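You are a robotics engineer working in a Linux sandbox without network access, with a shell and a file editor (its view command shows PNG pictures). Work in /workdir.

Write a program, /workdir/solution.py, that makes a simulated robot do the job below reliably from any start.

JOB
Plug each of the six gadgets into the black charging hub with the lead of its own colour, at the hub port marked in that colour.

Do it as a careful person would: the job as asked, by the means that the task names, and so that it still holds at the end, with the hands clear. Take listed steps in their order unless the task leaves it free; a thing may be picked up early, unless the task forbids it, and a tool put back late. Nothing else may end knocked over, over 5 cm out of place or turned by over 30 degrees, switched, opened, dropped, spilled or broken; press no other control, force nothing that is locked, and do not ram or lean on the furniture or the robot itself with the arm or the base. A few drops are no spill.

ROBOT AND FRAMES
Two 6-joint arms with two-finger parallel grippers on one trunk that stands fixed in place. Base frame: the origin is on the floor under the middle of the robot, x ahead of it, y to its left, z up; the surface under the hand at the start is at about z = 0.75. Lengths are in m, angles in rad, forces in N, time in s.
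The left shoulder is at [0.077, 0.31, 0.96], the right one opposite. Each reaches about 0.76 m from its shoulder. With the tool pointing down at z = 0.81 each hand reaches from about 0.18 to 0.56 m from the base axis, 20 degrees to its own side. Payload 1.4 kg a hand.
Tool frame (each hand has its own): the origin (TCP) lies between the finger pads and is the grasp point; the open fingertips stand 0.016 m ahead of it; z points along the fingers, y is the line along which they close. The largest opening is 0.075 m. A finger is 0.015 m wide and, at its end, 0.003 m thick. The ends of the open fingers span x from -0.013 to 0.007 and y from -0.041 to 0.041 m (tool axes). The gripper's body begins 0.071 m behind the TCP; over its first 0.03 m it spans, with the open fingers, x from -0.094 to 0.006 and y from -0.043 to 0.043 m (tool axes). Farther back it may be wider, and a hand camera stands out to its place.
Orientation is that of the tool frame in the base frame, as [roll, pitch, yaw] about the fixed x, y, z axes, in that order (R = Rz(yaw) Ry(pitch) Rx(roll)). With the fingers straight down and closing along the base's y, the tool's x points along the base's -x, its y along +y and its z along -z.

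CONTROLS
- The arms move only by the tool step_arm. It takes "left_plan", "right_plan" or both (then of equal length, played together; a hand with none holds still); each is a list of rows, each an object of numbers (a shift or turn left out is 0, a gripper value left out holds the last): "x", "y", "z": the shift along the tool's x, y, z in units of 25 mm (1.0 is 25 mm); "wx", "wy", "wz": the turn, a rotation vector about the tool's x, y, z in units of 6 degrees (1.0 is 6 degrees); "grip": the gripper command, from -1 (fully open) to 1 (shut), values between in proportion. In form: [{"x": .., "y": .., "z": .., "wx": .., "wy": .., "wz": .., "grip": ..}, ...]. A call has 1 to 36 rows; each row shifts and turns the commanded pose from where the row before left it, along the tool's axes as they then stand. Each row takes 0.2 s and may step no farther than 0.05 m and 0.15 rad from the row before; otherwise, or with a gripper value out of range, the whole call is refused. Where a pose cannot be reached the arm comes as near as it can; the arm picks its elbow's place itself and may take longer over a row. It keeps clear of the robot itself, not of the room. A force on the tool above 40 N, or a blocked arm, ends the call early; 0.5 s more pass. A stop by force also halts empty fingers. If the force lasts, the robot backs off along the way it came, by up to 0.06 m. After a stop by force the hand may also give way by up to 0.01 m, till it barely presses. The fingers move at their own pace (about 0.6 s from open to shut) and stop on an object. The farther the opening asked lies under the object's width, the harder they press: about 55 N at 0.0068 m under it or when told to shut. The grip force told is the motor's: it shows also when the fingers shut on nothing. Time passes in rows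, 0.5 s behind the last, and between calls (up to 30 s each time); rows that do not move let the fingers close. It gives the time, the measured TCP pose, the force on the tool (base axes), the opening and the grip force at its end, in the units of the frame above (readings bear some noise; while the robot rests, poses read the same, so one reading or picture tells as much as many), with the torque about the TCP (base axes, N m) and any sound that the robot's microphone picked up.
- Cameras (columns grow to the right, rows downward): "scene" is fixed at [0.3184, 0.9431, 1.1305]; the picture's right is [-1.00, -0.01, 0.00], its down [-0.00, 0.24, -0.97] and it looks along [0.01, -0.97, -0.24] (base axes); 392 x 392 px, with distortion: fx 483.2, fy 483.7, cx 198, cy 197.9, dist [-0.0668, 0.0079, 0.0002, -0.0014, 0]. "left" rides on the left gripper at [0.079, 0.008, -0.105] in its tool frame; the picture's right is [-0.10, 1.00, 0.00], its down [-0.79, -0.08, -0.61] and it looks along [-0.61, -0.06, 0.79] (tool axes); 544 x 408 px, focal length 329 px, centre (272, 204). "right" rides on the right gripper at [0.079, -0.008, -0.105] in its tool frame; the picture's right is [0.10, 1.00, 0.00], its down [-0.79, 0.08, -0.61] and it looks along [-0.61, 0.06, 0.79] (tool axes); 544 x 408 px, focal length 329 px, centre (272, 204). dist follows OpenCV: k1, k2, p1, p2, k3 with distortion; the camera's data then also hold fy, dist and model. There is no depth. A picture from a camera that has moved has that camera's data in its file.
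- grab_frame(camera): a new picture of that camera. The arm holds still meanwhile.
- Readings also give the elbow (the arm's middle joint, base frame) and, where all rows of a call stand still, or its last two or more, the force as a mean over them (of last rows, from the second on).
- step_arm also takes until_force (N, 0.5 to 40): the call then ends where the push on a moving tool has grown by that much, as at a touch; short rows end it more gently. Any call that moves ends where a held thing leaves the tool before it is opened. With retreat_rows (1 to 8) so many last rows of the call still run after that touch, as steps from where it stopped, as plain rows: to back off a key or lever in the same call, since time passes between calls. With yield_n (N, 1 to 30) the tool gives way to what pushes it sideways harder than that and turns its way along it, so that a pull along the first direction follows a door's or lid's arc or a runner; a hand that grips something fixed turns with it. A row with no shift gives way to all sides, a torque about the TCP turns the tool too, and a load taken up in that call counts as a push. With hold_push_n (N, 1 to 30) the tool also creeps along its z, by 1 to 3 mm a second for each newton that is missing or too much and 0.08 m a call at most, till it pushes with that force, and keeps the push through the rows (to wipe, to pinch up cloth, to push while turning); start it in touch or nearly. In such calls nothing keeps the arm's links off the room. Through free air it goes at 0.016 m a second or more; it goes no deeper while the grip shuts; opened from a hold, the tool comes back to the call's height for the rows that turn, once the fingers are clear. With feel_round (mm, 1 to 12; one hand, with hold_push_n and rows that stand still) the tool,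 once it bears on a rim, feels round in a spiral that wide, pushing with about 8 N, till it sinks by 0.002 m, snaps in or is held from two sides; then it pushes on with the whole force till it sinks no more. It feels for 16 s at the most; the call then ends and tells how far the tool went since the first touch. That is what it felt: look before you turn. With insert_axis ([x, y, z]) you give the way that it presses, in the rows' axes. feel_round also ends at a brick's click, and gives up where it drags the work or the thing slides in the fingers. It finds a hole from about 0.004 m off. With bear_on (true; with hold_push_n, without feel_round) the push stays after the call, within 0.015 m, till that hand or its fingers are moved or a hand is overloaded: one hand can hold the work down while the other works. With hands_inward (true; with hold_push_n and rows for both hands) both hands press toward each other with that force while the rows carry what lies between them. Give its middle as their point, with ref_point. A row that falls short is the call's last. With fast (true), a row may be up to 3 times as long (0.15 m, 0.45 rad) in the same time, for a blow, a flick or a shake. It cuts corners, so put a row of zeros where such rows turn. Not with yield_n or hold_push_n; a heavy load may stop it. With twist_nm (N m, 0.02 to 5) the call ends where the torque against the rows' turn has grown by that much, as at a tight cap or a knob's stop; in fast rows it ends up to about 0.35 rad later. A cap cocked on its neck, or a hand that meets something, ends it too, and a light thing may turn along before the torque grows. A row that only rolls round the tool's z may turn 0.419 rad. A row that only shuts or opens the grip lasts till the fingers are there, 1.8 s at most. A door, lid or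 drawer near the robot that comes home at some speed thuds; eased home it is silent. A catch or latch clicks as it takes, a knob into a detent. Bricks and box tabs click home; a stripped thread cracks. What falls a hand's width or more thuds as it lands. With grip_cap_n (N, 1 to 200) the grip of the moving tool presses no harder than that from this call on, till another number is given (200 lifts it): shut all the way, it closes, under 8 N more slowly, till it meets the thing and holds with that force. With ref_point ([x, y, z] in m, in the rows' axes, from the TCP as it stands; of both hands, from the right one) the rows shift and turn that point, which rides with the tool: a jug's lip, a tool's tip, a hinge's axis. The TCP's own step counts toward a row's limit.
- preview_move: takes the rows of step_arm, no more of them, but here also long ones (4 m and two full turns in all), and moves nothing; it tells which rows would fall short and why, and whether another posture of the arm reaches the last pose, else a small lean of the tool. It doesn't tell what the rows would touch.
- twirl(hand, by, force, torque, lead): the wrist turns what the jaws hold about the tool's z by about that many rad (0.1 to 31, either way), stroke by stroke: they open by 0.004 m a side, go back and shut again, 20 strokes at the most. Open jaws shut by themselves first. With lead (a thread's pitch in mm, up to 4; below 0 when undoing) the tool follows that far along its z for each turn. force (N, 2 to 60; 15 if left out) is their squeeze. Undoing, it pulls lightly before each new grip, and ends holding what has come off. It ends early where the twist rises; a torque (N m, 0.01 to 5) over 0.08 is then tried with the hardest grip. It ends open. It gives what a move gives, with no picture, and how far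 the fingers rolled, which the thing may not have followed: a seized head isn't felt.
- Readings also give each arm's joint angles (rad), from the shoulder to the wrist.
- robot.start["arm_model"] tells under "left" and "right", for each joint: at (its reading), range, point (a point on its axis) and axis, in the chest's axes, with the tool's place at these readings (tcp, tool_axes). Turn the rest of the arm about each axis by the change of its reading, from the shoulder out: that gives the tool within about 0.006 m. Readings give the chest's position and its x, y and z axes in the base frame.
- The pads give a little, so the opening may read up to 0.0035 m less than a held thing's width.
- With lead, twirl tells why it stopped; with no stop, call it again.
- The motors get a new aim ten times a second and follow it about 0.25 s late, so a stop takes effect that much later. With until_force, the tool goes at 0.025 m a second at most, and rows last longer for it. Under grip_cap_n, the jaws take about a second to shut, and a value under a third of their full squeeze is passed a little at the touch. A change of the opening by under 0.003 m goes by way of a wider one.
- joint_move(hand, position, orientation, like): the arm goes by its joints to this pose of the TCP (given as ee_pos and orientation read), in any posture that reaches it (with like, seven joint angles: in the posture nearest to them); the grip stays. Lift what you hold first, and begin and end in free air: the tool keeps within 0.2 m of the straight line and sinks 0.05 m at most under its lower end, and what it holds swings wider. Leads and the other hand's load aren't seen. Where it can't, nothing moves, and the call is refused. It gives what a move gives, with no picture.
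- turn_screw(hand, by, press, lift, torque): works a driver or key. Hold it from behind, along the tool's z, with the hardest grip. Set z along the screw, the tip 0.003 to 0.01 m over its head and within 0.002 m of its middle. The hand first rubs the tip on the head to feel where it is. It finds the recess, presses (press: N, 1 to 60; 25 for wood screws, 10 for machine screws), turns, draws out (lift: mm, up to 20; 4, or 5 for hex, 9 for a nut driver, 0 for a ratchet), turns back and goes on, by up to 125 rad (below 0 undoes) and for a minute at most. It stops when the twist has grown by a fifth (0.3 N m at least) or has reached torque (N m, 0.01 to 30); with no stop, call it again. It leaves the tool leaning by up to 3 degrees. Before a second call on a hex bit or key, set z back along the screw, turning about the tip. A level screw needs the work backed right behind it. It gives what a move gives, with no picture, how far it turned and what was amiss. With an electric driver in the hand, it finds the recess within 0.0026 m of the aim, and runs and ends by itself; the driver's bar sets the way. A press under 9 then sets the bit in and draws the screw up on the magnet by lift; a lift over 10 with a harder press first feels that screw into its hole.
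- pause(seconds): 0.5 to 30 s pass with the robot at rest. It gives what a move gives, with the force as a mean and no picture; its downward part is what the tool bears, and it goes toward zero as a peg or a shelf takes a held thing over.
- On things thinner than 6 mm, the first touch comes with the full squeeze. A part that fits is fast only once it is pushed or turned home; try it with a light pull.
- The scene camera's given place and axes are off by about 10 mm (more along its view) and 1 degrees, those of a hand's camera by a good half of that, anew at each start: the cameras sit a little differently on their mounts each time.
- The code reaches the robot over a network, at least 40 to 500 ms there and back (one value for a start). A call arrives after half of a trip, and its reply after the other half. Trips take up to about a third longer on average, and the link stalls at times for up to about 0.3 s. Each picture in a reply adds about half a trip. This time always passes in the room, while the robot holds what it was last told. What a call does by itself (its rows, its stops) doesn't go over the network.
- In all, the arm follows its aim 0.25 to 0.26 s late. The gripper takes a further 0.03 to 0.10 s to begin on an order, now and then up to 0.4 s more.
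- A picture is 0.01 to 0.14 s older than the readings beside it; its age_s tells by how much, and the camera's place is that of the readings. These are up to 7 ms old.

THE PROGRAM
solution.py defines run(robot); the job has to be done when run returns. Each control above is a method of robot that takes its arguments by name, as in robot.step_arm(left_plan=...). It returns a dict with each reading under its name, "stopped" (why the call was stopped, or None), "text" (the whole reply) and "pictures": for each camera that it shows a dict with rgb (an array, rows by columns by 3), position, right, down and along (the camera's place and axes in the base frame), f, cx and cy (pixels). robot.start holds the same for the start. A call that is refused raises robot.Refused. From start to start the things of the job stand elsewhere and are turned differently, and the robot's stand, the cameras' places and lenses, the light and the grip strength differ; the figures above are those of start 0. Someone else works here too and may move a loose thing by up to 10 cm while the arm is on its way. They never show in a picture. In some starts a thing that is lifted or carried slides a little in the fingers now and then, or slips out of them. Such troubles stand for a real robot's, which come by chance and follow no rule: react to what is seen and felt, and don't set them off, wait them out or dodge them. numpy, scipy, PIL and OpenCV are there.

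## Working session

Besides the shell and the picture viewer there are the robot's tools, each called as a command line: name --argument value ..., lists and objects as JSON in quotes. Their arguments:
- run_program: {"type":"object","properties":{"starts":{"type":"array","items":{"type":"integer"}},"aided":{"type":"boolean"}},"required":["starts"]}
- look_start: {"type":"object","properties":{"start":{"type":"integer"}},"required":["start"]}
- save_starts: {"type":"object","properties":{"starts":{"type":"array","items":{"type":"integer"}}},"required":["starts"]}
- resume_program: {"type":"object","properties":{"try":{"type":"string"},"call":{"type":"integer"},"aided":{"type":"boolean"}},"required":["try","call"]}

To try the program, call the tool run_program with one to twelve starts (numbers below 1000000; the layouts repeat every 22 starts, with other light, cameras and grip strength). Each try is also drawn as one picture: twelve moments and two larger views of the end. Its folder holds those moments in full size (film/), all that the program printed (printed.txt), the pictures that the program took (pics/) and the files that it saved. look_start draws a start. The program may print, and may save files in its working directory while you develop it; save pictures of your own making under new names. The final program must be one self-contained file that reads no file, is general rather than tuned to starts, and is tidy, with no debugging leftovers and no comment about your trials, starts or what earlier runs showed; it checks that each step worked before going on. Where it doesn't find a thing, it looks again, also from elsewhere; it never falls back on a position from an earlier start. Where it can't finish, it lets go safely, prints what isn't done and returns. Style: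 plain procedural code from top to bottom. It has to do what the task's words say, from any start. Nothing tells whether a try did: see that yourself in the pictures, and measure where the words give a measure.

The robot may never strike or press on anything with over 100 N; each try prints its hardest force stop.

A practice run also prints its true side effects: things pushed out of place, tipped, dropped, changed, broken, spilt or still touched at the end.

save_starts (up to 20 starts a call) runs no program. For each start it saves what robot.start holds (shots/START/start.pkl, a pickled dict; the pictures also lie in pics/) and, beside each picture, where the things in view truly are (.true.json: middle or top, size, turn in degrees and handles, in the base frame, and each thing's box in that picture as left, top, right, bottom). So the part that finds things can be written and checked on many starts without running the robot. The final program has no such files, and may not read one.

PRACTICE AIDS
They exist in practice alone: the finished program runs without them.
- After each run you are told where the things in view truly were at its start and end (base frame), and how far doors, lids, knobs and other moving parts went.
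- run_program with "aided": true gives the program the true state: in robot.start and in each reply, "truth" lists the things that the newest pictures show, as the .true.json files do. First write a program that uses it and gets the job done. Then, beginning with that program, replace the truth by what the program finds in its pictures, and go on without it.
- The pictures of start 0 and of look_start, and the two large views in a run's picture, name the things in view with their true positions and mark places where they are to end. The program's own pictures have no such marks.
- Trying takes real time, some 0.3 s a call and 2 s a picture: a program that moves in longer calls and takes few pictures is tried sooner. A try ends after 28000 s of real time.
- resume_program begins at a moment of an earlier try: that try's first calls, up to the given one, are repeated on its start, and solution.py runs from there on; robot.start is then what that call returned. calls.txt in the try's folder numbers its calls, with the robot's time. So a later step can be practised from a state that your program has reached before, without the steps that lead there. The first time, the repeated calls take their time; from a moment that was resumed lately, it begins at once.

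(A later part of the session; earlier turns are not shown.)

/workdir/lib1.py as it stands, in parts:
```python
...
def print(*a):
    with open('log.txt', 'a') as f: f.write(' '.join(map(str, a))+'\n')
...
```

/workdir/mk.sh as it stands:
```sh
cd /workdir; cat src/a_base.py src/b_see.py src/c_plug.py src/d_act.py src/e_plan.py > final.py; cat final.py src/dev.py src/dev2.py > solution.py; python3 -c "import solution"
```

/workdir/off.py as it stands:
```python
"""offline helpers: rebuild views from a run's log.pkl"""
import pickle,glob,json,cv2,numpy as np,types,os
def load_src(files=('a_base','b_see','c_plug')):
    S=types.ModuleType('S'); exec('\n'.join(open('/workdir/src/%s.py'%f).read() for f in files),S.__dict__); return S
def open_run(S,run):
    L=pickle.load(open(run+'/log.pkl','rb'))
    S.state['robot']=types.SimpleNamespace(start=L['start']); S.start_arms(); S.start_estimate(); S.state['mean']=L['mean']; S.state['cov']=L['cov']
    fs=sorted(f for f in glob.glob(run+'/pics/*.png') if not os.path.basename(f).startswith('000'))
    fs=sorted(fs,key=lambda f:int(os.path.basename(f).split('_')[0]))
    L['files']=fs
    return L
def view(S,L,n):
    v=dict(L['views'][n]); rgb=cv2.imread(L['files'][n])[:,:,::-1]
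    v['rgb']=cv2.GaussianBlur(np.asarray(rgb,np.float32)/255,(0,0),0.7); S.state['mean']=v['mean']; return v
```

```bash
cd /workdir && cat src/d_act.py && cat src/e_plan.py
```

```text
# ---------------------------------------------------------------- handling plugs

def mate(name):
    return name[0], "gadget" if name[1] == "hub" else "hub"


def home(name):
    return frame(value(name) + (SEATED, 0, 0))


def over(plug, height, skew=0.0):
    """The grip's pose at some height over the place where it takes a plug, turned by skew about the pads."""
    return level(*plug[:2, 3], height, heading(plug)) @ level(-PINCH / 2, 0, 0, skew) @ frame((-PINCH / 2, 0, 0))


def least_skew(hand, plug):
    """How far the grip must turn from a plug's heading for the arm to reach it; the jaws then set it straight."""
    skews = -SIDE[hand] * np.arange(5) * 0.15
    return next((skew for skew in skews if reaches(hand, over(plug, CARRY, skew), over(plug, 0, skew))), math.inf)


def held_width(hand):
    """The width of what the jaws hold; the pads give a little."""
    return state["reply"][hand + "_grip_width"] + 0.001


def let_go(hand):
    set_jaws(hand, held_width(hand) + 0.008)
    move(hand, frame((0, 0, 0.025)) @ grip_pose(hand) @ frame((-0.006, 0, 0)), stride=0.015)


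def pick(hand, name):
    """Close the jaws on a lying plug, with the fingertips on the board, and lift it. Gives its likely pose in the grip."""
    expected, skew = plugs[name], least_skew(hand, plugs[name])
    travel(hand, over(expected, 0.024, skew), opening=BODY[name[1]][1] + 0.012 + 0.015 * abs(skew))
    if name not in recognise(name[0], loose_plugs(look_and_correct(hand), name[0])) or apart(plugs[name], expected) > 0.02:
        return None
    plug = plugs[name]
    move(hand, over(plug, 0.015, skew), stride=0.012)
    if grip_pose(hand)[2, 3] > 0.023:  # the fingers have come down on something
        return None
    press(hand, over(plug, 0.001, skew), (0, 0, -0.5), stride=0.012)
    set_jaws(hand, 0)
    held = frame(((inv(grip_pose(hand)) @ plug)[0, 3] - 0.001, 0, 0.0025))
    if held_width(hand) > EMPTY:
        clear = frame((min(-0.065 - plug[0, 3], 0), 0, 0)) @ plug  # out from under the plugs in the sockets
        move(hand, over(clear, 0.008, skew), over(clear, 0.024, skew), stride=0.015)
    return held if held_width(hand) > EMPTY else let_go(hand)


def put_down(hand, name, held, spot, low=False):
    goal = spot @ inv(held)
    (move if low else travel)(hand, frame((0, 0, 0.015)) @ goal)
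    if held_width(hand) > EMPTY:
        press(hand, goal, (0, 0, -0.5), stride=0.012)
        if state["reply"][hand + "_contact_force"][2] > 2.5:  # unload, or the fingers snap down as they open
            press(hand, grip_pose(hand), (0, 0, 0))
    plugs[name] = level(*(grip_pose(hand) @ held)[:2, 3], 0)
    let_go(hand)


def spot_nearby(hand, name):
    """A free place for a held plug near the hand, away from where it lay."""
    here = grip_pose(hand)

    def cost(spot, crowding, skews):
        misfits = apart(spot, plugs[name]) < 0.022, apart(spot, plugs[mate(name)]) < 0.032, skews[hand] == math.inf
        return math.sqrt(crowding) + 60 * apart(spot, here) + 100 * sum(misfits)

    return min(free_spots(name[0]), key=lambda place: cost(*place))[0]


def feel_for_socket(hand, target, above):
    """Set the plug's tip on the face above its socket and slide it down; tells whether it caught in the socket.

    target is the grip's pose with the plug home. Gives None if the touch shows that the plug is badly held.
    """
    def offset():
        return gap(grip_pose(hand), target)[:3]

    for _ in range(3):
        move(hand, frame((-0.023, 0, above)) @ target, stride=0.015)
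        move(hand, frame((-0.013, 0, above)) @ target, stride=0.005)
        if abs(offset()[1]) < 0.0007:
            break
    press(hand, frame((-0.006, 0, above)) @ target, (0, 0, 0), (5, 0, -0.5), (1.5, 0, -0.2), stride=0.012)
    face = offset()[0]
    if face > 0.001:
        return None
    lower = 0.6 * max(face + 0.0035, 0)  # a plug that touches late sits nearer the camera than it looked, so higher
    for depth in (0.002 + lower, 0.008 + lower):
        press(hand, frame((face, 0, -depth)) @ target, (1.5, 0, -0.2), stride=0.002)
    return offset()[2] > -0.004 - lower


def push_home(hand):
    """Push a plug that has caught harder and harder, rocking it, till it snaps in or the arm gives up.

    The push slopes down a little, or it would tip the gadget.
    """
    goal, ramp = frame((0.0035, 0, 0.001)) @ grip_pose(hand), [(4, 0, -0.8), (8, 0, -1.6)]
    for force in (10.5, 12.5, 14.5, 17, 19):
        rocking = [(force, y, z - 0.2 * force) for y, z in ((0, 0), (1, -1), (-1, -1), (-1, 1), (1, 1), (0, 0))]
        free, ramp = press(hand, goal, *ramp, *rocking, stride=0.03), []
        if state["snapped"] or not free:
            break
    press(hand, goal, *[(8, 0, -1.6)] * free, (4, 0, -1.5), (0, 0, -0.5))


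def insert(hand, name, held):
    """Bring a held plug to its socket and push it home. Tells whether it snapped in."""
    def before(distance, y=0.0, z=0.0):
        """The grip's pose with the plug so far before its socket; y counts towards the lead's other end."""
        return frame((-distance, y * np.sign(plugs[mate(name)][1, 3] - value(name)[1]), z)) @ home(name) @ inv(held)

    travel(hand, before(0.035, 0.022, 0.035))
    if held_width(hand) < EMPTY:
        return False
    doubt(name, (0.0003, 0.0007, 0.0003))
    look_and_correct(hand)
    move(hand, before(0.062, 0, 0.025), before(0.062))
    held, pushes, state["snapped"] = held_pose(look_and_correct(hand), name, held), 0, False
    for y, above in ((-0.7, 3), (-2.5, 3), (1.2, 3), (-0.7, 6), (-4.3, 4), (3, 4)):
        if held is None or held_width(hand) < EMPTY or pushes == 2:
            return False
        caught = feel_for_socket(hand, before(0, y / 1000), above / 1000)
        if caught:
            push_home(hand)
            pushes += 1
            doubt("rack", (0.0005, 0.0003, 0, 0.001))
        if state["snapped"]:
            return True
        move(hand, frame((-0.015, 0, 0)) @ grip_pose(hand), stride=0.015)
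        if caught is None:
            break
    doubt(name, (0.001, 0.002, 0.002))
    return False


def carry(hand, name, spot):
    """Take a plug that has just been seen to a spot on the board or, with no spot, into its socket."""
    held = pick(hand, name)
    if held is None:
        return
    pile[:] = [colour for colour in pile if colour != name[0]] + [name[0]]
    width, there = held_width(hand), plugs[name]
    if width < 0.0105:  # it stood on its edge: tip it over towards the other end of its lead
        roll = math.copysign(0.85, -(inv(over(there, 0)) @ plugs[mate(name)])[1, 3])
        put_down(hand, name, held, level(*there[:2, 3], 0.014, heading(there)) @ frame(turn=(roll, 0, 0)), low=True)
    elif abs(width - BODY[name[1]][1]) > 0.0015 or fouled(look(hand), name, held):
        spot = spot_nearby(hand, name)
        put_down(hand, name, held, spot, low=apart(spot, there) < 0.06)
    elif spot is None and insert(hand, name, held):
        seated.add(name)
        plugs[name] = home(name)
        let_go(hand)
    else:
        put_down(hand, name, held, spot_nearby(hand, name) if spot is None else spot)


# ---------------------------------------------------------------- planning

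def course(colour):
    """Points along a lead, roughly: a curve that leaves each plug backwards, and the plugs' corners."""
    ends = [plugs[colour, end] for end in BODY]
    slack = 0.6 * math.sqrt(max(LEAD ** 2 - apart(*ends) ** 2, 0))
    knots = np.vstack([carried(ends[0], [(0.02, 0, 0), (-slack, 0, 0)]), carried(ends[1], [(-slack, 0, 0), (0.02, 0, 0)])])
    part = np.linspace(0, 1, 100)[:, None]
    curve = np.hstack([math.comb(3, k) * part ** k * (1 - part) ** (3 - k) for k in range(4)]) @ knots
    if sum((colour, end) in seated for end in BODY) == 1:  # it hangs from its socket and may swing to either side
        curve = np.vstack([curve + (0, y, 0) for y in (-0.03, 0, 0.03)])
    return np.vstack([curve, *(carried(plugs[colour, end], plug_shape(end)[0]) for end in BODY)])[:, :2]


@functools.lru_cache(None)
def skews_at(x, y):
    """The skew that each hand needs for a plug at this place that has swung round the awkward way."""
    return {hand: least_skew(hand, level(x, y, 0, side * 0.65)) for hand, side in SIDE.items()}


def free_spots(colour):
    """Places to lay a plug of this lead, as (pose, crowding by other leads, skew for each hand)."""
    others = np.vstack([course(other) for other in known_leads() if other != colour] + [(1, 0)])
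    spots = []

    def room(x, y):
        return min(ROOM, *(norm(others - (x + ahead, y), axis=1).min() for ahead in (-0.015, 0, 0.015)))

    for y in along_rack(121, 0):
        x = -0.105 if room(-0.105, y) > room(-0.075, y) + 0.002 else -0.075
        spots.append((level(x, y, 0.0045), ((ROOM - room(x, y)) / 0.009) ** 4, skews_at(x, round(y * 50) / 50)))
    return spots


def next_move(colour, goals):
    """The first of the cheapest moves that take a lead's plugs to their goals, as (hand, name, spot), or None.

    A goal is a range of y on the board, or None for the socket. The plugs go by turns, so that the lead
    is neither pulled tight nor crossed, and are laid down on the way where the other hand has to take over.
    """
    spots, places, hops, arrived = free_spots(colour), [], [], []
    names = [(colour, end) for end in BODY]
    for name, goal in zip(names, goals):
        start = plugs[name], 0, {hand: least_skew(hand, plugs[name]) for hand in SIDE}
        socket = home(name), 0, {hand: math.inf if least_skew(hand, home(name)) else 0 for hand in SIDE}
        places.append([start] if name in seated else [start, socket, *spots])
        skews = np.abs([list(place[2].values()) for place in places[-1]])
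        index, y = np.arange(len(skews)), np.array([place[0][1, 3] for place in places[-1]])
        effort = (3 * skews[:, None] + 0.1 * skews).min(2) + [1 + place[1] for place in places[-1]]
        hops.append(np.where(index >= (1 if goal is None else 2), effort, np.inf))
        arrived.append((name in seated) | (index == 1 if goal is None else (goal[0] <= y) & (y <= goal[1])))
    span = -np.subtract.outer(*([pose[1, 3] for pose, _, _ in each] for each in places)) * np.sign(value(names[1]) - value(names[0]))[1]
    strain = np.where(span < BESIDE - 0.006, np.inf, span + (span / 0.285) ** 8)
    cost = np.where(np.outer(*arrived), 0, np.inf)
    for _ in range(8):
        after = strain + cost
        cost = np.minimum.reduce([cost, (hops[0][:, :, None] + after).min(1), (hops[1] + after[:, None]).min(2)])
    if not 0 < cost[0, 0] < np.inf:
        return None
    firsts = [hops[0][0] + after[:, 0], hops[1][0] + after[0]]
    end = int(firsts[1].min() < firsts[0].min())
    index = firsts[end].argmin()
    (start, _, here), (spot, _, there) = places[end][0], places[end][index]
    leftward = (rack_pose() @ (start + 2 * spot))[1, 3]
    hand = min(SIDE, key=lambda hand: 3 * abs(here[hand]) + 0.1 * abs(there[hand]) - 0.5 * SIDE[hand] * leftward)
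    return hand, names[end], None if index == 1 else spot


def bring(colour, goals):
    """Move one lead's plugs to their goals, looking and planning anew before each move. Tells whether they got there."""
    in_sight = set()
    for _ in range(20):
        step = next_move(colour, goals)
        if step is None:
            break
        hand, name, spot = step
        if name in in_sight:
            carry(hand, name, spot)
            in_sight = set()
        else:
            in_sight = find(hand, name)
            if name not in in_sight:
                break
    return all(name in seated or goal and goal[0] <= plugs[name][1, 3] <= goal[1]
               for name, goal in zip(itertools.product([colour], BODY), goals))


def known_leads():
    return [colour for colour in COLOURS if all((colour, end) in known for end in BODY for known in (plugs, sockets))]


def next_job(colours):
    """Which of these leads to move next and where to, so that no loose plug gets buried under another lead.

    A lead is plugged in at both ends, or at its gadget with its other plug laid beside it, or it is set aside
    before the hub. A layout lists (colour, y of the hub plug, y of the gadget plug, loose plugs), uppermost last.
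    """
    ports = [value(name)[1] for name in sockets if name[1] == "hub"]
    low, high = min(ports), max(ports)

    def jobs(colour, y_hub, y_gadget, loose):
        port, socket = (value((colour, end))[1] for end in BODY)
        way = math.copysign(BESIDE, port - socket)
        yield (None, None), (colour, port, socket, 0)
        if loose == 2:
            yield ((socket + way - 0.012, socket + way + 0.012), None), (colour, socket + way, socket, 1)
            if not low < (y_hub + y_gadget) / 2 < high:
                for middle in (low + 0.05, high - 0.05):
                    yield ((middle - 0.043, middle + 0.043),) * 2, (colour, middle + way / 2, middle - way / 2, 2)

    @functools.lru_cache(None)
    def cheapest(layout):
        options = []
        for rank, lead in enumerate(layout):
            rest = layout[:rank] + layout[rank + 1:]
            above = sum(other[0] in pile or other not in start for other in layout[rank + 1:]
                        if max(other[1:3]) > min(lead[1:3]) and min(other[1:3]) < max(lead[1:3]))
            for goals, after in jobs(*lead):
                buried = sum(min(after[1:3]) - ROOM < y < max(after[1:3]) + ROOM for other in rest for y in other[1:1 + other[3]])
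                effort = lead[3] + 0.1 * sum(other[3] for other in rest) * abs(after[2] - lead[2])  # short ways first: they clear the board
                options.append((above + (0.5 if after[3] == 2 else buried), effort, lead[0], goals, rest + (after,) * bool(after[3])))
        least = min((option[0] for option in options), default=0)
        return min(((3 * trouble + effort + cheapest(then)[0], *job) for trouble, effort, *job, then in options if trouble == least),
                   key=lambda option: option[0], default=(0,))

    order = sorted(colours, key=lambda colour: pile.index(colour) if colour in pile else -1)
    start = tuple((colour, *(plugs[colour, end][1, 3] for end in BODY), sum((colour, end) not in seated for end in BODY))
                  for colour in order)
    return cheapest(start)[1:]


# ---------------------------------------------------------------- the job

def inspect():
    """Look along the rack once more; a socket that shows empty isn't done."""
    for y in along_rack(4, 0.04):
        goal = level(-0.09, y, 0.11)
        travel(hand_on_side(goal), goal, opening=0.02)
        seated.difference_update(look_and_correct(hand_on_side(goal))["empty"])


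def unfinished(colours):
    return [colour for colour in colours if not all((colour, end) in seated for end in BODY)]


def run(robot):
    state["robot"] = robot
    start_arms()
    start_estimate()
    for _ in range(3):
        if len(sockets) < len(NAMES):
            survey()
        search(unfinished(COLOURS), grip_pose(state["working"])[1, 3])
        waiting = known_leads()
        while waiting := unfinished(waiting):
            colour, goals = next_job(waiting)
            if not bring(colour, goals):
                waiting.remove(colour)
        inspect()
        if not unfinished(COLOURS):
            break
    park(state["working"])
    for colour, end in sorted(set(NAMES) - seated):
        print(f"Not done: the {colour} lead isn't plugged into the {end}.")
```

```bash
cd /workdir && cat src/b_see.py src/c_plug.py
```

```text
# ---------------------------------------------------------------- pictures

def look(hand, at_board=False):
    """Take a picture and keep with it all that tells where it was taken from."""
    picture = state["robot"].grab_frame(camera=hand)["pictures"][hand]
    camera = from_axes(picture["position"], [picture["right"], picture["down"], picture["along"]])
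    rgb = cv2.GaussianBlur(np.asarray(picture["rgb"], np.float32) / 255, (0, 0), 0.7)
    if at_board:
        arms[hand]["board"].append(np.median(rgb[:len(rgb) // 3], axis=(0, 1)))
    rgb *= BOARD / np.median(arms[hand]["board"] or [BOARD], axis=0)
    return {"hand": hand, "rgb": rgb, "angles": link_angles(hand), "mount": inv(read_pose(hand) @ GRIP) @ camera,
            "f": picture["f"], "centre": np.array([picture["cx"], picture["cy"]]) - 0.5}


def mount_pose(view, mean=None):
    return view["mount"] @ frame(*value((view["hand"], "camera"), mean).reshape(2, 3))


def camera_pose(view, mean=None):
    return grip_pose(view["hand"], view["angles"], mean) @ mount_pose(view, mean)


def project(view, camera, points):
    local = (np.asarray(points) - camera[:3, 3]) @ camera[:3, :3]
    return local[..., :2] / np.maximum(local[..., 2:], 0.01) * view["f"] + view["centre"]


def sample(image, pixels):
    return cv2.remap(image.astype(np.float32), pixels.astype(np.float32), None, cv2.INTER_LINEAR)


def lattice(middle, across, down, columns, rows):
    """Points of a plane, so many steps to either side of its middle."""
    row, column = np.mgrid[-rows:rows + 1, -columns:columns + 1]
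    return np.array(middle) + column[..., None] * np.array(across) + row[..., None] * np.array(down)


def disc(size):
    return cv2.getStructuringElement(cv2.MORPH_ELLIPSE, (size, size))


def colour_mask(rgb, colour, dimmest_white=0.2):
    hue, saturation, brightness = cv2.split(cv2.cvtColor(rgb, cv2.COLOR_RGB2HSV))
    if colour == "white":
        return (saturation < 0.3) & (rgb.min(2) > dimmest_white)
    low, high, least = HUES[colour]
    return ((hue - low) % 360 < high - low) & (saturation > least) & (brightness > 0.06)


def colour_strength(rgb, colour):
    return rgb.min(2) if colour == "white" else np.ptp(rgb, axis=2)


# ---------------------------------------------------------------- fingertips and sockets

def fingertip_misfit(view):
    """Find the open fingertips against a light ground; they tell where the camera sits on the hand."""
    tips, pixels = [(0, side * (WIDEST / 2 + 0.0015), 0) for side in (-1, 1)], []
    for tip in tips:
        grid = project(view, view["mount"], lattice(tip, (0, 1e-4, 0), (-0.5e-4, 0, -0.87e-4), 280, 280))
        grey = sample(view["rgb"].mean(2), grid)
        dark, light = np.percentile(grey, [1, 80])
        patches, _ = ndimage.label(grey < (dark + light) / 2)
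        if light < 1.6 * dark or not patches[0].any():
            return None
        finger = patches == np.bincount(patches[0][patches[0] > 0]).argmax()
        end = np.flatnonzero(finger.sum(1) > 12).max(initial=0)
        if not 20 < end < 550 or finger[end - 20].sum() > 90:
            return None
        pixels.append(grid[end, round(np.flatnonzero(finger[end - 4]).mean())])
    return lambda mean: (project(view, mount_pose(view, mean), tips) - pixels).ravel() / 0.25


def dark_holes(view):
    """(name, pixel) of each small dark patch that one of the six colours surrounds."""
    found, brightness = [], view["rgb"].max(2)
    for colour in COLOURS:
        mask = colour_mask(view["rgb"], colour)
        strength = colour_strength(view["rgb"], colour) * mask
        patches, _ = ndimage.label(strength <= 0.62 * cv2.morphologyEx(strength, cv2.MORPH_CLOSE, disc(25)))
        for number, box in enumerate(ndimage.find_objects(patches), 1):
            height, width = patches[box].shape
            box = tuple(slice(max(side.start - 4, 0), side.stop + 4) for side in box)
            hole = (patches[box] == number).astype(np.uint8)
            if not (3 <= height <= 30 and 5 <= width <= 55) or hole.shape != (height + 8, width + 8):
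                continue
            ring = cv2.dilate(hole, disc(7)) > cv2.dilate(hole, disc(3))
            dark = np.percentile(brightness[box][hole > 0], 30) < 0.75 * np.median(brightness[box][ring])
            if hole.sum() < max(15, 0.5 * height * width) or mask[box][ring].mean() < 0.93 or not dark:
                continue
            row, column = np.add(ndimage.center_of_mass(hole), (box[0].start, box[1].start))
            beside = mask[round(row), np.clip(np.round(column + width * np.r_[-1.4:-0.8:0.05, 0.8:1.4:0.05]), 0, mask.shape[1] - 1).astype(int)]
            found.append(((colour, "gadget" if beside.mean() > 0.95 else "hub"), np.array([column, row])))
    return found


def socket_row(view):
    """The largest set of holes, each of another name, that lie on one line across the picture."""
    holes, best = dark_holes(view), {}
    for (_, first), (_, second) in itertools.combinations(holes, 2):
        run, rise = second - first
        if abs(run) > max(25, 2 * abs(rise)):
            row = {name: pixel for name, pixel in holes if abs((pixel - first) @ (rise / run, -1)) < 1.5}
            best = max(best, row, key=len)
    return best if len(best) >= 3 else {}


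def match_socket(view, name):
    """Pixel of an empty socket near where it is expected, or None."""
    grid = project(view, camera_pose(view), lattice(value(name), (0, 2e-4, 0), (0, 0, 2e-4), 70, 52))
    if grid.min() < 0 or (grid.max((0, 1)) > view["rgb"].shape[1::-1]).any():
        return None
    strength = colour_strength(sample(view["rgb"], grid), name[0])
    up, across = np.abs(np.mgrid[-27:28, -45:46]) * 0.2
    shapes = [(across > 7.2) | (up > 3.4)] if name[1] == "hub" else [(across > 5.4) | (up > 2.5), np.hypot(across, up) > 3.9]
    fits = [cv2.matchTemplate(strength, cv2.GaussianBlur(shape.astype(np.float32), (0, 0), 3), cv2.TM_CCOEFF_NORMED)
            for shape in shapes]
    _, fit, _, (column, row) = cv2.minMaxLoc(np.max(fits, axis=0))
    return grid[row + 27, column + 45] if fit > 0.85 and 0 < row < 50 and 0 < column < 50 else None


def socket_misfit(view, seen):
    pixels = np.array(list(seen.values()))
    return lambda mean: (project(view, camera_pose(view, mean), [value(name, mean) for name in seen]) - pixels).ravel() / 0.4


def along_rack(count, margin):
    """Values of y spread evenly between the outermost sockets."""
    places = [value(name)[1] for name in sockets]
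    return np.linspace(min(places) + margin, max(places) - margin, count) if places else []


def look_and_correct(hand):
    """Take a picture and let the empty sockets in it correct the estimate."""
    view = look(hand)
    doubt((hand, "wobble"), [0.0015] * 6, forget=True)
    view["empty"] = {name: pixel for name in sockets if (pixel := match_socket(view, name)) is not None}
    if view["empty"]:
        correct(socket_misfit(view, view["empty"]), rounds=1)
    return view


def survey():
    """Look along the rack with each hand: finds the sockets and calibrates arms and cameras on them."""
    prior, misfits = (state["mean"].copy(), state["cov"].copy()), []

    def take_in(misfit):
        misfits.append(misfit)
        correct(lambda mean: np.concatenate([each(mean) for each in misfits]), prior, rounds=2)

    def station(hand, goal):
        if reaches(hand, goal) and travel(hand, goal, opening=0.02):
            view = look(hand, at_board=True)
            seen = socket_row(view)
            if seen:
                take_in(socket_misfit(view, seen))
                sockets.update({name: sockets.get(name, 0) + 1 for name in seen})

    state["working"] = "left"
    for hand, side in SIDE.items():
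        for y, dip in ((0.33, -0.5), (0.2, -0.7), (0.45, -0.6), (0.45, 0.4)):
            travel(hand, inv(rack_pose()) @ level(0.43, side * y, 1.02, 0, dip), opening=WIDEST)
            misfit = fingertip_misfit(look(hand))
            if misfit:
                take_in(misfit)
                break
        for x, y, z in ((-0.14, 0.08, 0.145), (-0.1, -0.04, 0.11), (-0.08, 0.16, 0.1), (-0.08, 0.3, 0.1)):
            station(hand, level(x, side * y, z))
        end = max((side * value(name)[1] for name in sockets), default=0.3) - 0.04
        for x, part, z, yaw, dip in ((-0.04, 1, 0.07, 0, 0), (-0.07, 0.8, 0.09, -0.5, 0), (-0.06, 0.6, 0.14, 0, 0.4),
                                     (-0.04, 0.5, 0.07, 0, 0), (-0.07, 0.3, 0.09, 0.5, 0), (-0.04, 0, 0.07, 0, 0)):
            station(hand, level(x, side * end * part, z, side * yaw, dip))


# ---------------------------------------------------------------- finding plugs

@functools.lru_cache(None)
def plug_shape(end):
    """Corner points of a plug's convex parts: rounded body, sleeve and the first bit of its lead."""
    corners = np.array(list(itertools.product((-1, 1), repeat=3)))
    body = np.vstack([corners * (np.array(BODY[end]) / 2 - 0.001 * (1 - axis)) for axis in np.eye(3)])
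    rings = [[(x, radius * math.cos(turn), radius * math.sin(turn)) for turn in np.arange(10) * math.pi / 5]
             for x, radius in ((-0.012, 0.0033), (-0.021, 0.0023), (-0.021, 0.0017), (-0.034, 0.0017))]
    return body, np.vstack(rings[:2]), np.vstack(rings[2:])


def outline_scorer(view, camera, mask, near):
    """A function that counts the pixels on the mask less those off it within a shape's outline."""
    middle = project(view, camera, near)
    half = round(2 * view["f"] * 0.045 / norm(near - camera[:3, 3]))
    votes = sample(mask * 2.0 - 1, lattice(middle, (0.5, 0), (0, 0.5), half, half))

    def score(pose, parts):
        outline = np.zeros(votes.shape, np.float32)
        for part in parts:
            points = ((project(view, camera, carried(pose, part)) - middle) * 2 + half) * 16
            cv2.fillConvexPoly(outline, cv2.convexHull(points.round().astype(np.int32)), 1, shift=4)
        return float(np.vdot(outline, votes)) / 4, float(outline.sum()) / 4

    return score


def climb(merit):
    """The three numbers, of about unit size, with the highest merit."""
    best, top = np.zeros(3), merit(np.zeros(3))
    steps = np.array([step for step in itertools.product((0, 1, -1), repeat=3) if 0 < np.abs(step).sum() < 3])
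    for size in (1, 0.4, 0.15):
        for _ in range(12):
            merits = [merit(best + size * step) for step in steps]
            if max(merits) <= top:
                break
            best, top = best + size * steps[np.argmax(merits)], max(merits)
    return best


def plug_mask(view, colour):
    """The pixels of a lead on the board. White counts only where it stands out, as the board's sheen is pale too."""
    if colour != "white":
        return colour_mask(view["rgb"], colour)
    _, saturation, brightness = cv2.split(cv2.cvtColor(view["rgb"], cv2.COLOR_RGB2HSV))
    around = cv2.morphologyEx(cv2.medianBlur(saturation, 5), cv2.MORPH_CLOSE, np.ones((51, 51)))
    return (saturation < np.minimum(0.65 * around, 0.3)) & (brightness > 0.2)


def loose_plugs(view, colour):
    """What looks like a plug of this colour lying before the rack; each as {end: (fit, pose)}."""
    camera, mask = camera_pose(view), plug_mask(view, colour)
    ahead = grip_pose(view["hand"], view["angles"])[1, 3]
    ground = lattice((-0.2, ahead, 0.0045), (0.001, 0, 0), (0, 0.001, 0), 185, 150)
    width = cv2.distanceTransform((sample(mask, project(view, camera, ground)) > 0.5).astype(np.uint8), cv2.DIST_L2, 5)
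    cores = (width > 5) & (norm(ground - camera[:3, 3], axis=2) < 2.6 * camera[2, 3])
    patches, count = ndimage.label(ndimage.binary_dilation(cores, iterations=2))
    sightings = []
    for number in range(1, count + 1):
        core = ground[cores & (patches == number)]
        x, y, _ = middle = core.mean(0)
        if len(core) > 900 or abs(y - ahead) > 0.13:
            continue
        score, tries = outline_scorer(view, camera, mask, middle), []
        for end, roll in itertools.product(BODY, (0, math.pi / 2)):
            def pose_at(change, yaw):
                return level(x + 0.002 * change[0], y + 0.002 * change[1], BODY[end][1 if roll else 2] / 2,
                             yaw + 0.15 * change[2]) @ frame(turn=(roll, 0, 0))

            yaw = max(np.arange(24) * math.pi / 12, key=lambda yaw: score(pose_at(np.zeros(3), yaw), plug_shape(end)))
            for yaw in (yaw, yaw + math.pi):
                pose = pose_at(climb(lambda change: score(pose_at(change, yaw), plug_shape(end))[0]), yaw)
                votes, area = score(pose, plug_shape(end))
                unusual = 0.06 * (1 - pose[0, 0]) + 0.03 * roll  # most plugs lie flat and face the rack
                tries.append((votes - unusual * area, area, end, pose))
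        tries.sort(key=lambda attempt: attempt[0])
        most, area = tries[-1][:2]
        if most > 0.6 * area:
            sightings.append({end: (votes / area, pose) for votes, _, end, pose in tries})
    return distinct(sightings)


def best_fit(sighting):
    return max(fit for fit, _ in sighting.values())


def distinct(sightings):
    """Of the sightings of one place, keep the best."""
    sightings = sorted(sightings, key=best_fit, reverse=True)
    return [sighting for count, sighting in enumerate(sightings)
            if all(apart(sighting["hub"][1], earlier["hub"][1]) > 0.011 for earlier in sightings[:count])]


def recognise(colour, sightings):
    """Tell a lead's loose plugs apart by shape and last place; notes their poses and gives their names."""
    def merit(name, sighting):
        if sighting is None:
            return 0.35
        fit, pose = sighting[name[1]]
        return fit - 3 * min(apart(pose, plugs.get(name, pose)), 0.05)

    names = [(colour, end) for end in BODY if (colour, end) not in seated]
    best = max(itertools.permutations(sightings + [None, None], len(names)), key=lambda order: sum(map(merit, names, order)))
    seen = {name: sighting[name[1]][1] for name, sighting in zip(names, best) if sighting}
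    plugs.update(seen)
    return set(seen)


def search(colours, first_y):
    """Look over the board, from first_y outwards, till the loose plugs of these leads are found. Gives their names."""
    wanted = {name for name in NAMES if name[0] in colours} - seated
    sightings = {colour: [] for colour in colours}
    stops = sorted(along_rack(6, 0.025), key=lambda y: abs(y - first_y))
    for (x, dip), y in itertools.product(((-0.115, 0.2), (-0.21, 0.4), (-0.07, 0.5)), stops):
        goal = level(x, y, 0.1, 0, dip)
        if travel(hand_on_side(goal), goal, opening=0.02):
            view = look_and_correct(hand_on_side(goal))
            sightings = {colour: distinct(earlier + loose_plugs(view, colour)) for colour, earlier in sightings.items()}
        if all(sum(best_fit(each) > 0.75 for each in sightings[colour]) >= sum(name[0] == colour for name in wanted)
               for colour in colours):
            break
    return set().union(*(recognise(colour, sightings[colour]) for colour in colours))


def find(hand, name):
    """Look for a plug where it was last, else all over the board. Gives the names of the plugs seen."""
    x, y = plugs[name][:2, 3]
    goal = level(x - 0.045, y, 0.075, 0, 0.1)
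    hand = hand if reaches(hand, goal) else hand_on_side(goal)
    travel(hand, goal, opening=BODY[name[1]][1] + 0.012)
    seen = recognise(name[0], loose_plugs(look_and_correct(hand), name[0]))
    return seen if name in seen else search([name[0]], y)


def held_pose(view, name, guess):
    """The pose of a plug in the grip, from its outline between the fingers; None if it hangs askew."""
    mask = ndimage.binary_closing(colour_mask(view["rgb"], name[0], dimmest_white=0.11), np.ones((7, 1)))
    score, parts = outline_scorer(view, mount_pose(view), mask, guess[:3, 3]), plug_shape(name[1])[:2]

    def pose_at(change):
        return frame((0.0015 * change[0], 0, 0.001 * change[1])) @ guess @ frame(turn=(0, 0.03 * change[2], 0))

    pose = pose_at(climb(lambda change: score(pose_at(change), parts)[0] - 30 * math.sqrt(1 + change @ change)))
    votes, area = score(pose, parts)
    if votes < 0.3 * area:
        return guess
    return pose if abs(pose[2, 0]) < 0.2 and pose[0, 3] > 0.002 else None


def fouled(view, name, held):
    """Whether another lead has come up with a held plug and lies across it."""
    body = project(view, mount_pose(view), carried(held, plug_shape(name[1])[0])).round().astype(np.int32)
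    outline = cv2.fillConvexPoly(np.zeros(view["rgb"].shape[:2], np.uint8), cv2.convexHull(body), 1) > 0
    return any(colour_mask(view["rgb"], colour)[outline].mean() > (0.15 if colour == "white" else 0.09)
               for colour in COLOURS if colour != name[0])
```

```bash
cd /workdir && cat src/dev.py src/dev2.py; cat tp.py; cat sm.py; cat ed.py; cat f.sh
```

```text
# ---- development hooks
import pickle, time
np.set_printoptions(precision=1, suppress=True, linewidth=220)
LOG = []
def log(*a):
    with open('log.txt', 'a') as f: f.write('%6.1f ' % state['reply']['clock'] + ' '.join(map(str, a)) + '\n')
def truth(name):
    for t in state['reply'].get('truth') or state.get('truth') or []:
        if t['name'] == '%s %s plug' % (name[0], 'usb' if name[1] == 'hub' else 'small'): return t
def tstr(name):
    t = truth(name)
    if not t or 'B' not in state: return '-'
    p = carried(inv(state['B']), t['centre']) * 1e3
    return '(%.1f %.1f %.0f y%.0f t%s h%.0f)' % (*p, t.get('yaw', 0) + 90 - np.degrees(heading(state['B'])), t.get('tilt'), np.diff(t['foot_top_z'])[0] * 1e3)
def hubmid(): return np.mean([value(n)[1] for n in NAMES[::2]])
def pstr(P): return '(%.1f %.1f %.1f y%.1f p%.1f r%.1f)' % (*((P[:3, 3] - [0, hubmid(), 0]) * 1e3), np.degrees(heading(P)), np.degrees(P[2, 0]), np.degrees(P[2, 1]))
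def board():
    PY = {'red usb': -.30, 'red small': -.25, 'white small': -.19, 'white usb': -.14, 'blue usb': -.08, 'blue small': -.03, 'yellow small': .03, 'yellow usb': .08, 'purple small': .14, 'purple usb': .19, 'green usb': .25, 'green small': .30}
    A = np.array([[PY[t['name'][:-5]], *t['centre'][:2]] for t in state['robot'].start.get('truth', []) if 'plug' in t['name']])
    if len(A):
        a, b = np.polyfit(A[:, 0], A[:, 1], 1); c, d = np.polyfit(A[:, 0], A[:, 2], 1)
        state['B'] = level(b, d, 0.764, np.arctan2(-a, c)) @ frame([0.063, 0, 0])
_look = look
def look(hand, **k):
    v = _look(hand, **k); state['calls'] = state.get('calls', 0) + 1
    v['n'] = len(LOG)
    LOG.append(dict({k: x for k, x in v.items() if k != 'rgb'}, mean=state['mean'].copy(), reply={k: x for k, x in state['reply'].items() if k != 'pictures'}, tag=state.get('tag'), call=state['calls'], plugs=dict(plugs), seated=set(seated)))
    return v
MOVES = []
_drive = drive
def drive(hand, aims, opening=None, stride=0.04):
    q0 = arms[hand]['angles'].copy(); state['calls'] = state.get('calls', 0) + 1
    ok = _drive(hand, aims, opening, stride)
    qa = solve(hand, aims[-1], lambda at: forward(hand, at)[0], arms[hand]['angles'])[0]
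    MOVES.append(dict(hand=hand, q0=q0, aim=qa, q=arms[hand]['angles'].copy(), n=len(aims), stride=stride, tag=state.get('tag'), sag=arms[hand]['sag'].copy(), ok=ok, pose=grip_pose(hand), t=state['reply']['clock'], F=state['reply'][hand + '_contact_force']))
    extra = [l.replace('; the commanded pose is now the measured one', ';=')[:200] for l in state['reply']['text'].split('\n') if 'reach' in l or not l.startswith(('clock', 'left', 'right', 'chest', 'stops so'))]
    if extra: log('      ', extra)
    return ok
def dump():
    pickle.dump(dict(views=LOG, moves=MOVES, B=state.get('B'), mean=state['mean'], cov=state['cov'], start={k: v for k, v in state['robot'].start.items() if k != 'pictures'}), open('log.pkl', 'wb'))
def draw(view, camera, fits, tag):
    im = (np.clip(view['rgb'][:, :, ::-1] * 1.3, 0, 1) * 255).astype(np.uint8)
    big = cv2.resize(im, None, fx=2, fy=2)
    for end, pose in fits:
        for part in plug_shape(end):
            pts = (project(view, camera, carried(pose, part)) * 2 + 0.5) * 16
            cv2.polylines(big, [cv2.convexHull(pts.round().astype(np.int32))], True, (255, 255, 0), 1, cv2.LINE_AA, 4)
    cv2.imwrite('d%03d_%s.jpg' % (view['n'], tag), big[::-1, ::-1])
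N = {c[0].upper() + ('u' if e == 'hub' else 's'): (c, e) for c, e in NAMES}
I = {v: k for k, v in N.items()}
_recognise = recognise
def recognise(colour, sightings):
    r = _recognise(colour, sightings)
    if state.get('tag'): log(' see', len(LOG) - 1, ['%.2f/%.2f' % (s['hub'][0], s['gadget'][0]) for s in sightings], *['%s %s true %s' % (I[n], pstr(plugs[n]), tstr(n)) for n in sorted(r)])
    return r
_held = held_pose
def held_pose(view, name, guess):
    p = _held(view, name, guess); LOG[view['n']].update(guess=guess, held=p, name=name); state['held'] = p
    log(' held', view['n'], 'w', state['reply'][view['hand'] + '_grip_width'], 'guess', guess[[0, 2], 3] * 1e3, *(['NONE'] if p is None else ['fit', p[[0, 2], 3] * 1e3, 'pitch %.1f' % np.degrees(p[2, 0]), pstr(grip_pose(view['hand']) @ p)]), 'true', tstr(name), 'own', name in view['empty'], len(view['empty']))
    return p
_fouled = fouled
def fouled(view, name, held):
    r = _fouled(view, name, held); LOG[view['n']].update(lifted=held, name=name)
    if r: log('  FOULED', view['n'])
    return r
_sn = spot_nearby
def spot_nearby(hand, name):
    r = _sn(hand, name); log('  RELAY', pstr(r)); state['bad'] = state.get('bad', 0) + 0.5; return r
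_lac = look_and_correct
def look_and_correct(hand):
    a = grip_pose(hand); v = _lac(hand); d = gap(grip_pose(hand), a)[:3] * 1e3
    LOG[v['n']].update(mean=state['mean'].copy(), before=LOG[v['n']]['mean'], empty=v['empty'])
    if norm(d) > 1.5: log('  innov', v['n'], len(v['empty']), d)
    if seated & set(v['empty']): log('  EMPTY', v['n'], seated & set(v['empty']))
    return v
_move = move
def move(hand, *goals, **k):
    r = _move(hand, *goals, **k); name = state.get('ins'); F = k.get('forces')
    if name and state.get('held') is not None and (F or k.get('stride') == 0.005):
        kind = 'near' if not F else 'slide' if k['stride'] == 0.002 else 'touch' if k['stride'] == 0.012 else 'ease' if F[-1][0] == 0 else 'push %s' % F[-1][0]
        log('   ' + kind, gap(grip_pose(hand) @ state['held'], home(name))[:3] * 1e3, tstr(name), state['reply'][hand + '_contact_force'] if F else '')
    if not r and not F: log('  MOVE FAILED', pstr(goals[-1]))
    return r
class Enough(Exception): pass
_insert = insert
def insert(hand, name, held):
    state['ins'] = name; state['held'] = None; r = _insert(hand, name, held); state['ins'] = None
    if not r: log('  INSERT FAILED'); state['bad'] = state.get('bad', 0) + 1
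    return r
_pick = pick
def pick(hand, name):
    k = least_skew(hand, plugs[name])
    if k: log('  SKEW', k)
    r = _pick(hand, name); state['bad'] = state.get('bad', 0) + (r is None)
    log('  PICK FAILED' if r is None else '  picked', state['reply'][hand + '_grip_width'], 'z %.1f' % (MOVES[-2]['pose'][2, 3] * 1e3), tstr(name)); return r
_carry = carry
def carry(hand, name, spot):
    if state['reply']['clock'] > 1400 or state.get('bad', 0) >= 6: raise Enough
    state['tag'] = I[name] + ('!' if spot is None else '%.0f' % ((spot[1, 3] - hubmid()) * 1e3))
    log('==', state['tag'], hand, 'call', state['calls']); state['seq'] = state.get('seq', []) + [state['tag']]
    _carry(hand, name, spot); log('  done', tstr(name))
_search = search
def search(colours, *a):
    log('SEARCH', colours); r = _search(colours, *a); state['tag'] = state.get('tag') or 'first'
    log('found', *['%s %s' % (I[n], pstr(plugs[n])) for n in sorted(r)]); return r
_survey = survey
def survey():
    _survey(); log('survey', {I[n]: k for n, k in sockets.items()}, np.array([value(n)[1] - hubmid() for n in NAMES]) * 1e3, value('rack') * 1e3)
_run = run
def run(robot):
    state['robot'] = robot; board()
    try: _run(robot)
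    except Enough: print('CUT OFF')
    finally:
        print(len(state.get('seq', [])), 'moves'); dump()
import sys,time; sys.path.insert(0,'/workdir')
from off import *
S=load_src(('a_base','b_see','c_plug','d_act','e_plan'))
L=pickle.load(open('runs/016_start5/log.pkl','rb'))
S.state['robot']=types.SimpleNamespace(start=L['start']); S.start_arms()
N={c[0].upper()+('u' if e=='hub' else 's'):(c,e) for c,e in S.NAMES}; I={v:k for k,v in N.items()}
for fx,hy,yaw in [(0.514,-0.015,0),(0.478,-0.064,0),(0.540,0.096,0.05),(0.545,-0.061,-0.05),(0.474,0.136,0),(0.533,-0.065,0.06)]:
    S.start_estimate(); S.value('rack')[:]=(fx,hy,0.764,yaw); S.seated.clear(); S.pile.clear(); S.hands_at.cache_clear()
    for k,y in zip('Ru Rs Ws Wu Bu Bs Ys Yu Ps Pu Gu Gs'.split(),[-.30,-.25,-.19,-.14,-.08,-.03,.03,.08,.14,.19,.25,.30]): S.plugs[N[k]]=S.level(-0.06,y,0.0045)
    for k,y in zip('Pu Wu Gu Yu Bu Ru Ws Ps Ys Gs Rs Bs'.split(),[-.0825,-.0495,-.0165,.0165,.0495,.0825,-.3,-.225,-.15,.15,.225,.3]): S.value(N[k])[1]=y; S.sockets[N[k]]=5
    out=[]; t=time.time(); tj=0
    for _ in range(20):
        if not S.unfinished(S.COLOURS): break
        t0=time.time(); c,g=S.next_job(S.unfinished(S.COLOURS)); tj+=time.time()-t0
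        for _ in range(10):
            st=S.next_move(c,g)
            if st is None: break
            h,n,sp=st; S.pile[:]=[x for x in S.pile if x!=c]+[c]
            if sp is None: S.seated.add(n); S.plugs[n]=S.home(n)
            else: S.plugs[n]=sp
            out.append(h[0]+':'+I[n]+('!' if sp is None else '%.0f%s'%(sp[1,3]*1e3,'' if sp[0,3]>-0.08 else 'b')))
        out.append('|')
    print(fx,hy,len([o for o in out if o!='|']),'%.1fs %.1fs'%(time.time()-t,tj),*out)
"""one line a run: each move with flags"""
import sys,re
lim=int(sys.argv[1])
for run in sys.argv[2:]:
    out=[]; 
    for l in open(run+'/log.txt'):
        t=l[:6].strip(); b=l[7:].strip()
        if b.startswith('=='): out.append(b.split()[2][0]+':'+b.split()[1]+' ')
        elif b.startswith('survey'):
            d=eval(b[7:b.index('}')+1]); out.append('[%d socks min %s] '%(len(d),min(d.items(),key=lambda k:k[1])))
        elif b.startswith('found') and len(out)==1: out.append('[%d plugs] '%b.count('('))
        elif out:
            for k,f in (('touch','t'),('slide','.'),('push 1','P'),('PICK FAILED','<pick>'),('INSERT FAILED','<INS>'),('MOVE FAILED','<mv>'),('SEARCH','<search>'),('EMPTY','<EMPTY>'),('FOULED','<FOUL>'),('RELAY','<relay>'),('SKEW','<skew>')):
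                if b.startswith(k): out[-1]+=f; break
            if b.startswith('held') and 'NONE' in b: out[-1]+='<none>'
            if 'blocked' in b: out[-1]+='b'
            if b.startswith("['") and not re.fullmatch(r"\[('heard: snap'(, )?)?('stopped in row \d+ \(\w+ hand\): the arm was blocked[^']*;=')?\]",b): out[-1]+='{'+b[2:60]+'}'
    print(run[5:],t,len(out)-2,(' '.join(o.strip() for o in out[:lim+2])+' ').replace('t..','t').replace(' tPP ',' ').replace(' tP ',' ').replace('<search> [12 plugs]','').replace('socks min ',''))
def sub(p,*pairs):
    p='/workdir/src/'+p+'.py'; s=open(p).read()
    for a,b in pairs:
        if isinstance(a,tuple):
            i=s.index(a[0]); j=s.index(a[1],i) if a[1] else len(s); s=s[:i]+b+s[j:]
        else:
            assert a in s,(p,a); s=s.replace(a,b)
    open(p,'w').write(s)
# f.sh run pattern nlines width
awk -v a="$2" -v n=$3 'index($0,a)&&!s{s=1} s&&n-->0' /workdir/runs/$1/log.txt | sed 's/stopped in row/row/; s/the arm was //; s/ p0.0 r0.0//g; s/ 4.5 y/ y/g' | cut -c1-${4:-170}
```

```bash
cd /workdir && sed -i 's/hands_at/skews_at/' tp.py; python3 tp.py
```

```text
0.514 -0.015 21 8.7s 0.1s l:Ps0b l:Pu55b | l:Gu115b l:Gs! | l:Bs240 l:Bu205 l:Bs! l:Bu265 | r:Rs-35 r:Ru-70 l:Rs! l:Ru190 | r:Wu! r:Ws! | r:Ps! r:Pu! | r:Ys! l:Yu! | l:Gu! | l:Ru! | l:Bu! |
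0.478 -0.064 21 7.0s 0.1s r:Ps0b l:Pu55b | l:Gu115b l:Gs! | l:Bs240 l:Bu205 l:Bs! l:Bu265 | r:Rs-30 r:Ru-65 l:Rs! l:Ru190 | r:Wu! r:Ws! | r:Ps! r:Pu! | r:Ys! r:Yu! | r:Gu! | l:Ru! | l:Bu! |
0.54 0.096 22 8.3s 0.1s l:Ps0b l:Pu55b | l:Gu115b l:Gs! | l:Bs240 l:Bu205 l:Bs! l:Bu265 | r:Rs-35 r:Ru-70 l:Rs! l:Ru190 | l:Wu! r:Ws! | r:Ps! l:Pu! | l:Ys-35b l:Yu! r:Ys! | l:Gu! | l:Ru! | l:Bu! |
0.545 -0.061 21 7.8s 0.1s r:Ps0b l:Pu55b | l:Gu115b l:Gs! | l:Bs240 l:Bu205 l:Bs! l:Bu265 | r:Rs-30 r:Ru-65 l:Rs! l:Ru190 | r:Wu! r:Ws! | r:Ps! r:Pu! | r:Ys! r:Yu! | r:Gu! | l:Ru! | l:Bu! |
0.474 0.136 21 8.0s 0.1s l:Ps0b l:Pu55b | l:Gu115b l:Gs! | l:Bs240 l:Bu205 l:Bs! l:Bu265 | l:Rs-35 r:Ru-70 l:Rs! l:Ru190 | l:Wu! r:Ws! | r:Ps! l:Pu! | l:Ys! l:Yu! | l:Gu! | l:Ru! | l:Bu! |
0.533 -0.065 23 9.7s 0.1s r:Ps0b l:Pu55b | l:Gu115b l:Gs! | l:Bs205 r:Bu-30 l:Bs240 l:Bu205 l:Bs! l:Bu265 | r:Rs-30 r:Ru-65 l:Rs! l:Ru190 | r:Wu! r:Ws! | r:Ps! r:Pu! | r:Ys! r:Yu! | r:Gu! | l:Ru! | l:Bu! |
```

```bash
cd /workdir && sh mk.sh && python3 -c "print([ (s,s%22) for s in (133,134,139,147,153,136,138,141,146,152,132,135)])"
```

```text
[(133, 1), (134, 2), (139, 7), (147, 15), (153, 21), (136, 4), (138, 6), (141, 9), (146, 14), (152, 20), (132, 0), (135, 3)]
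```

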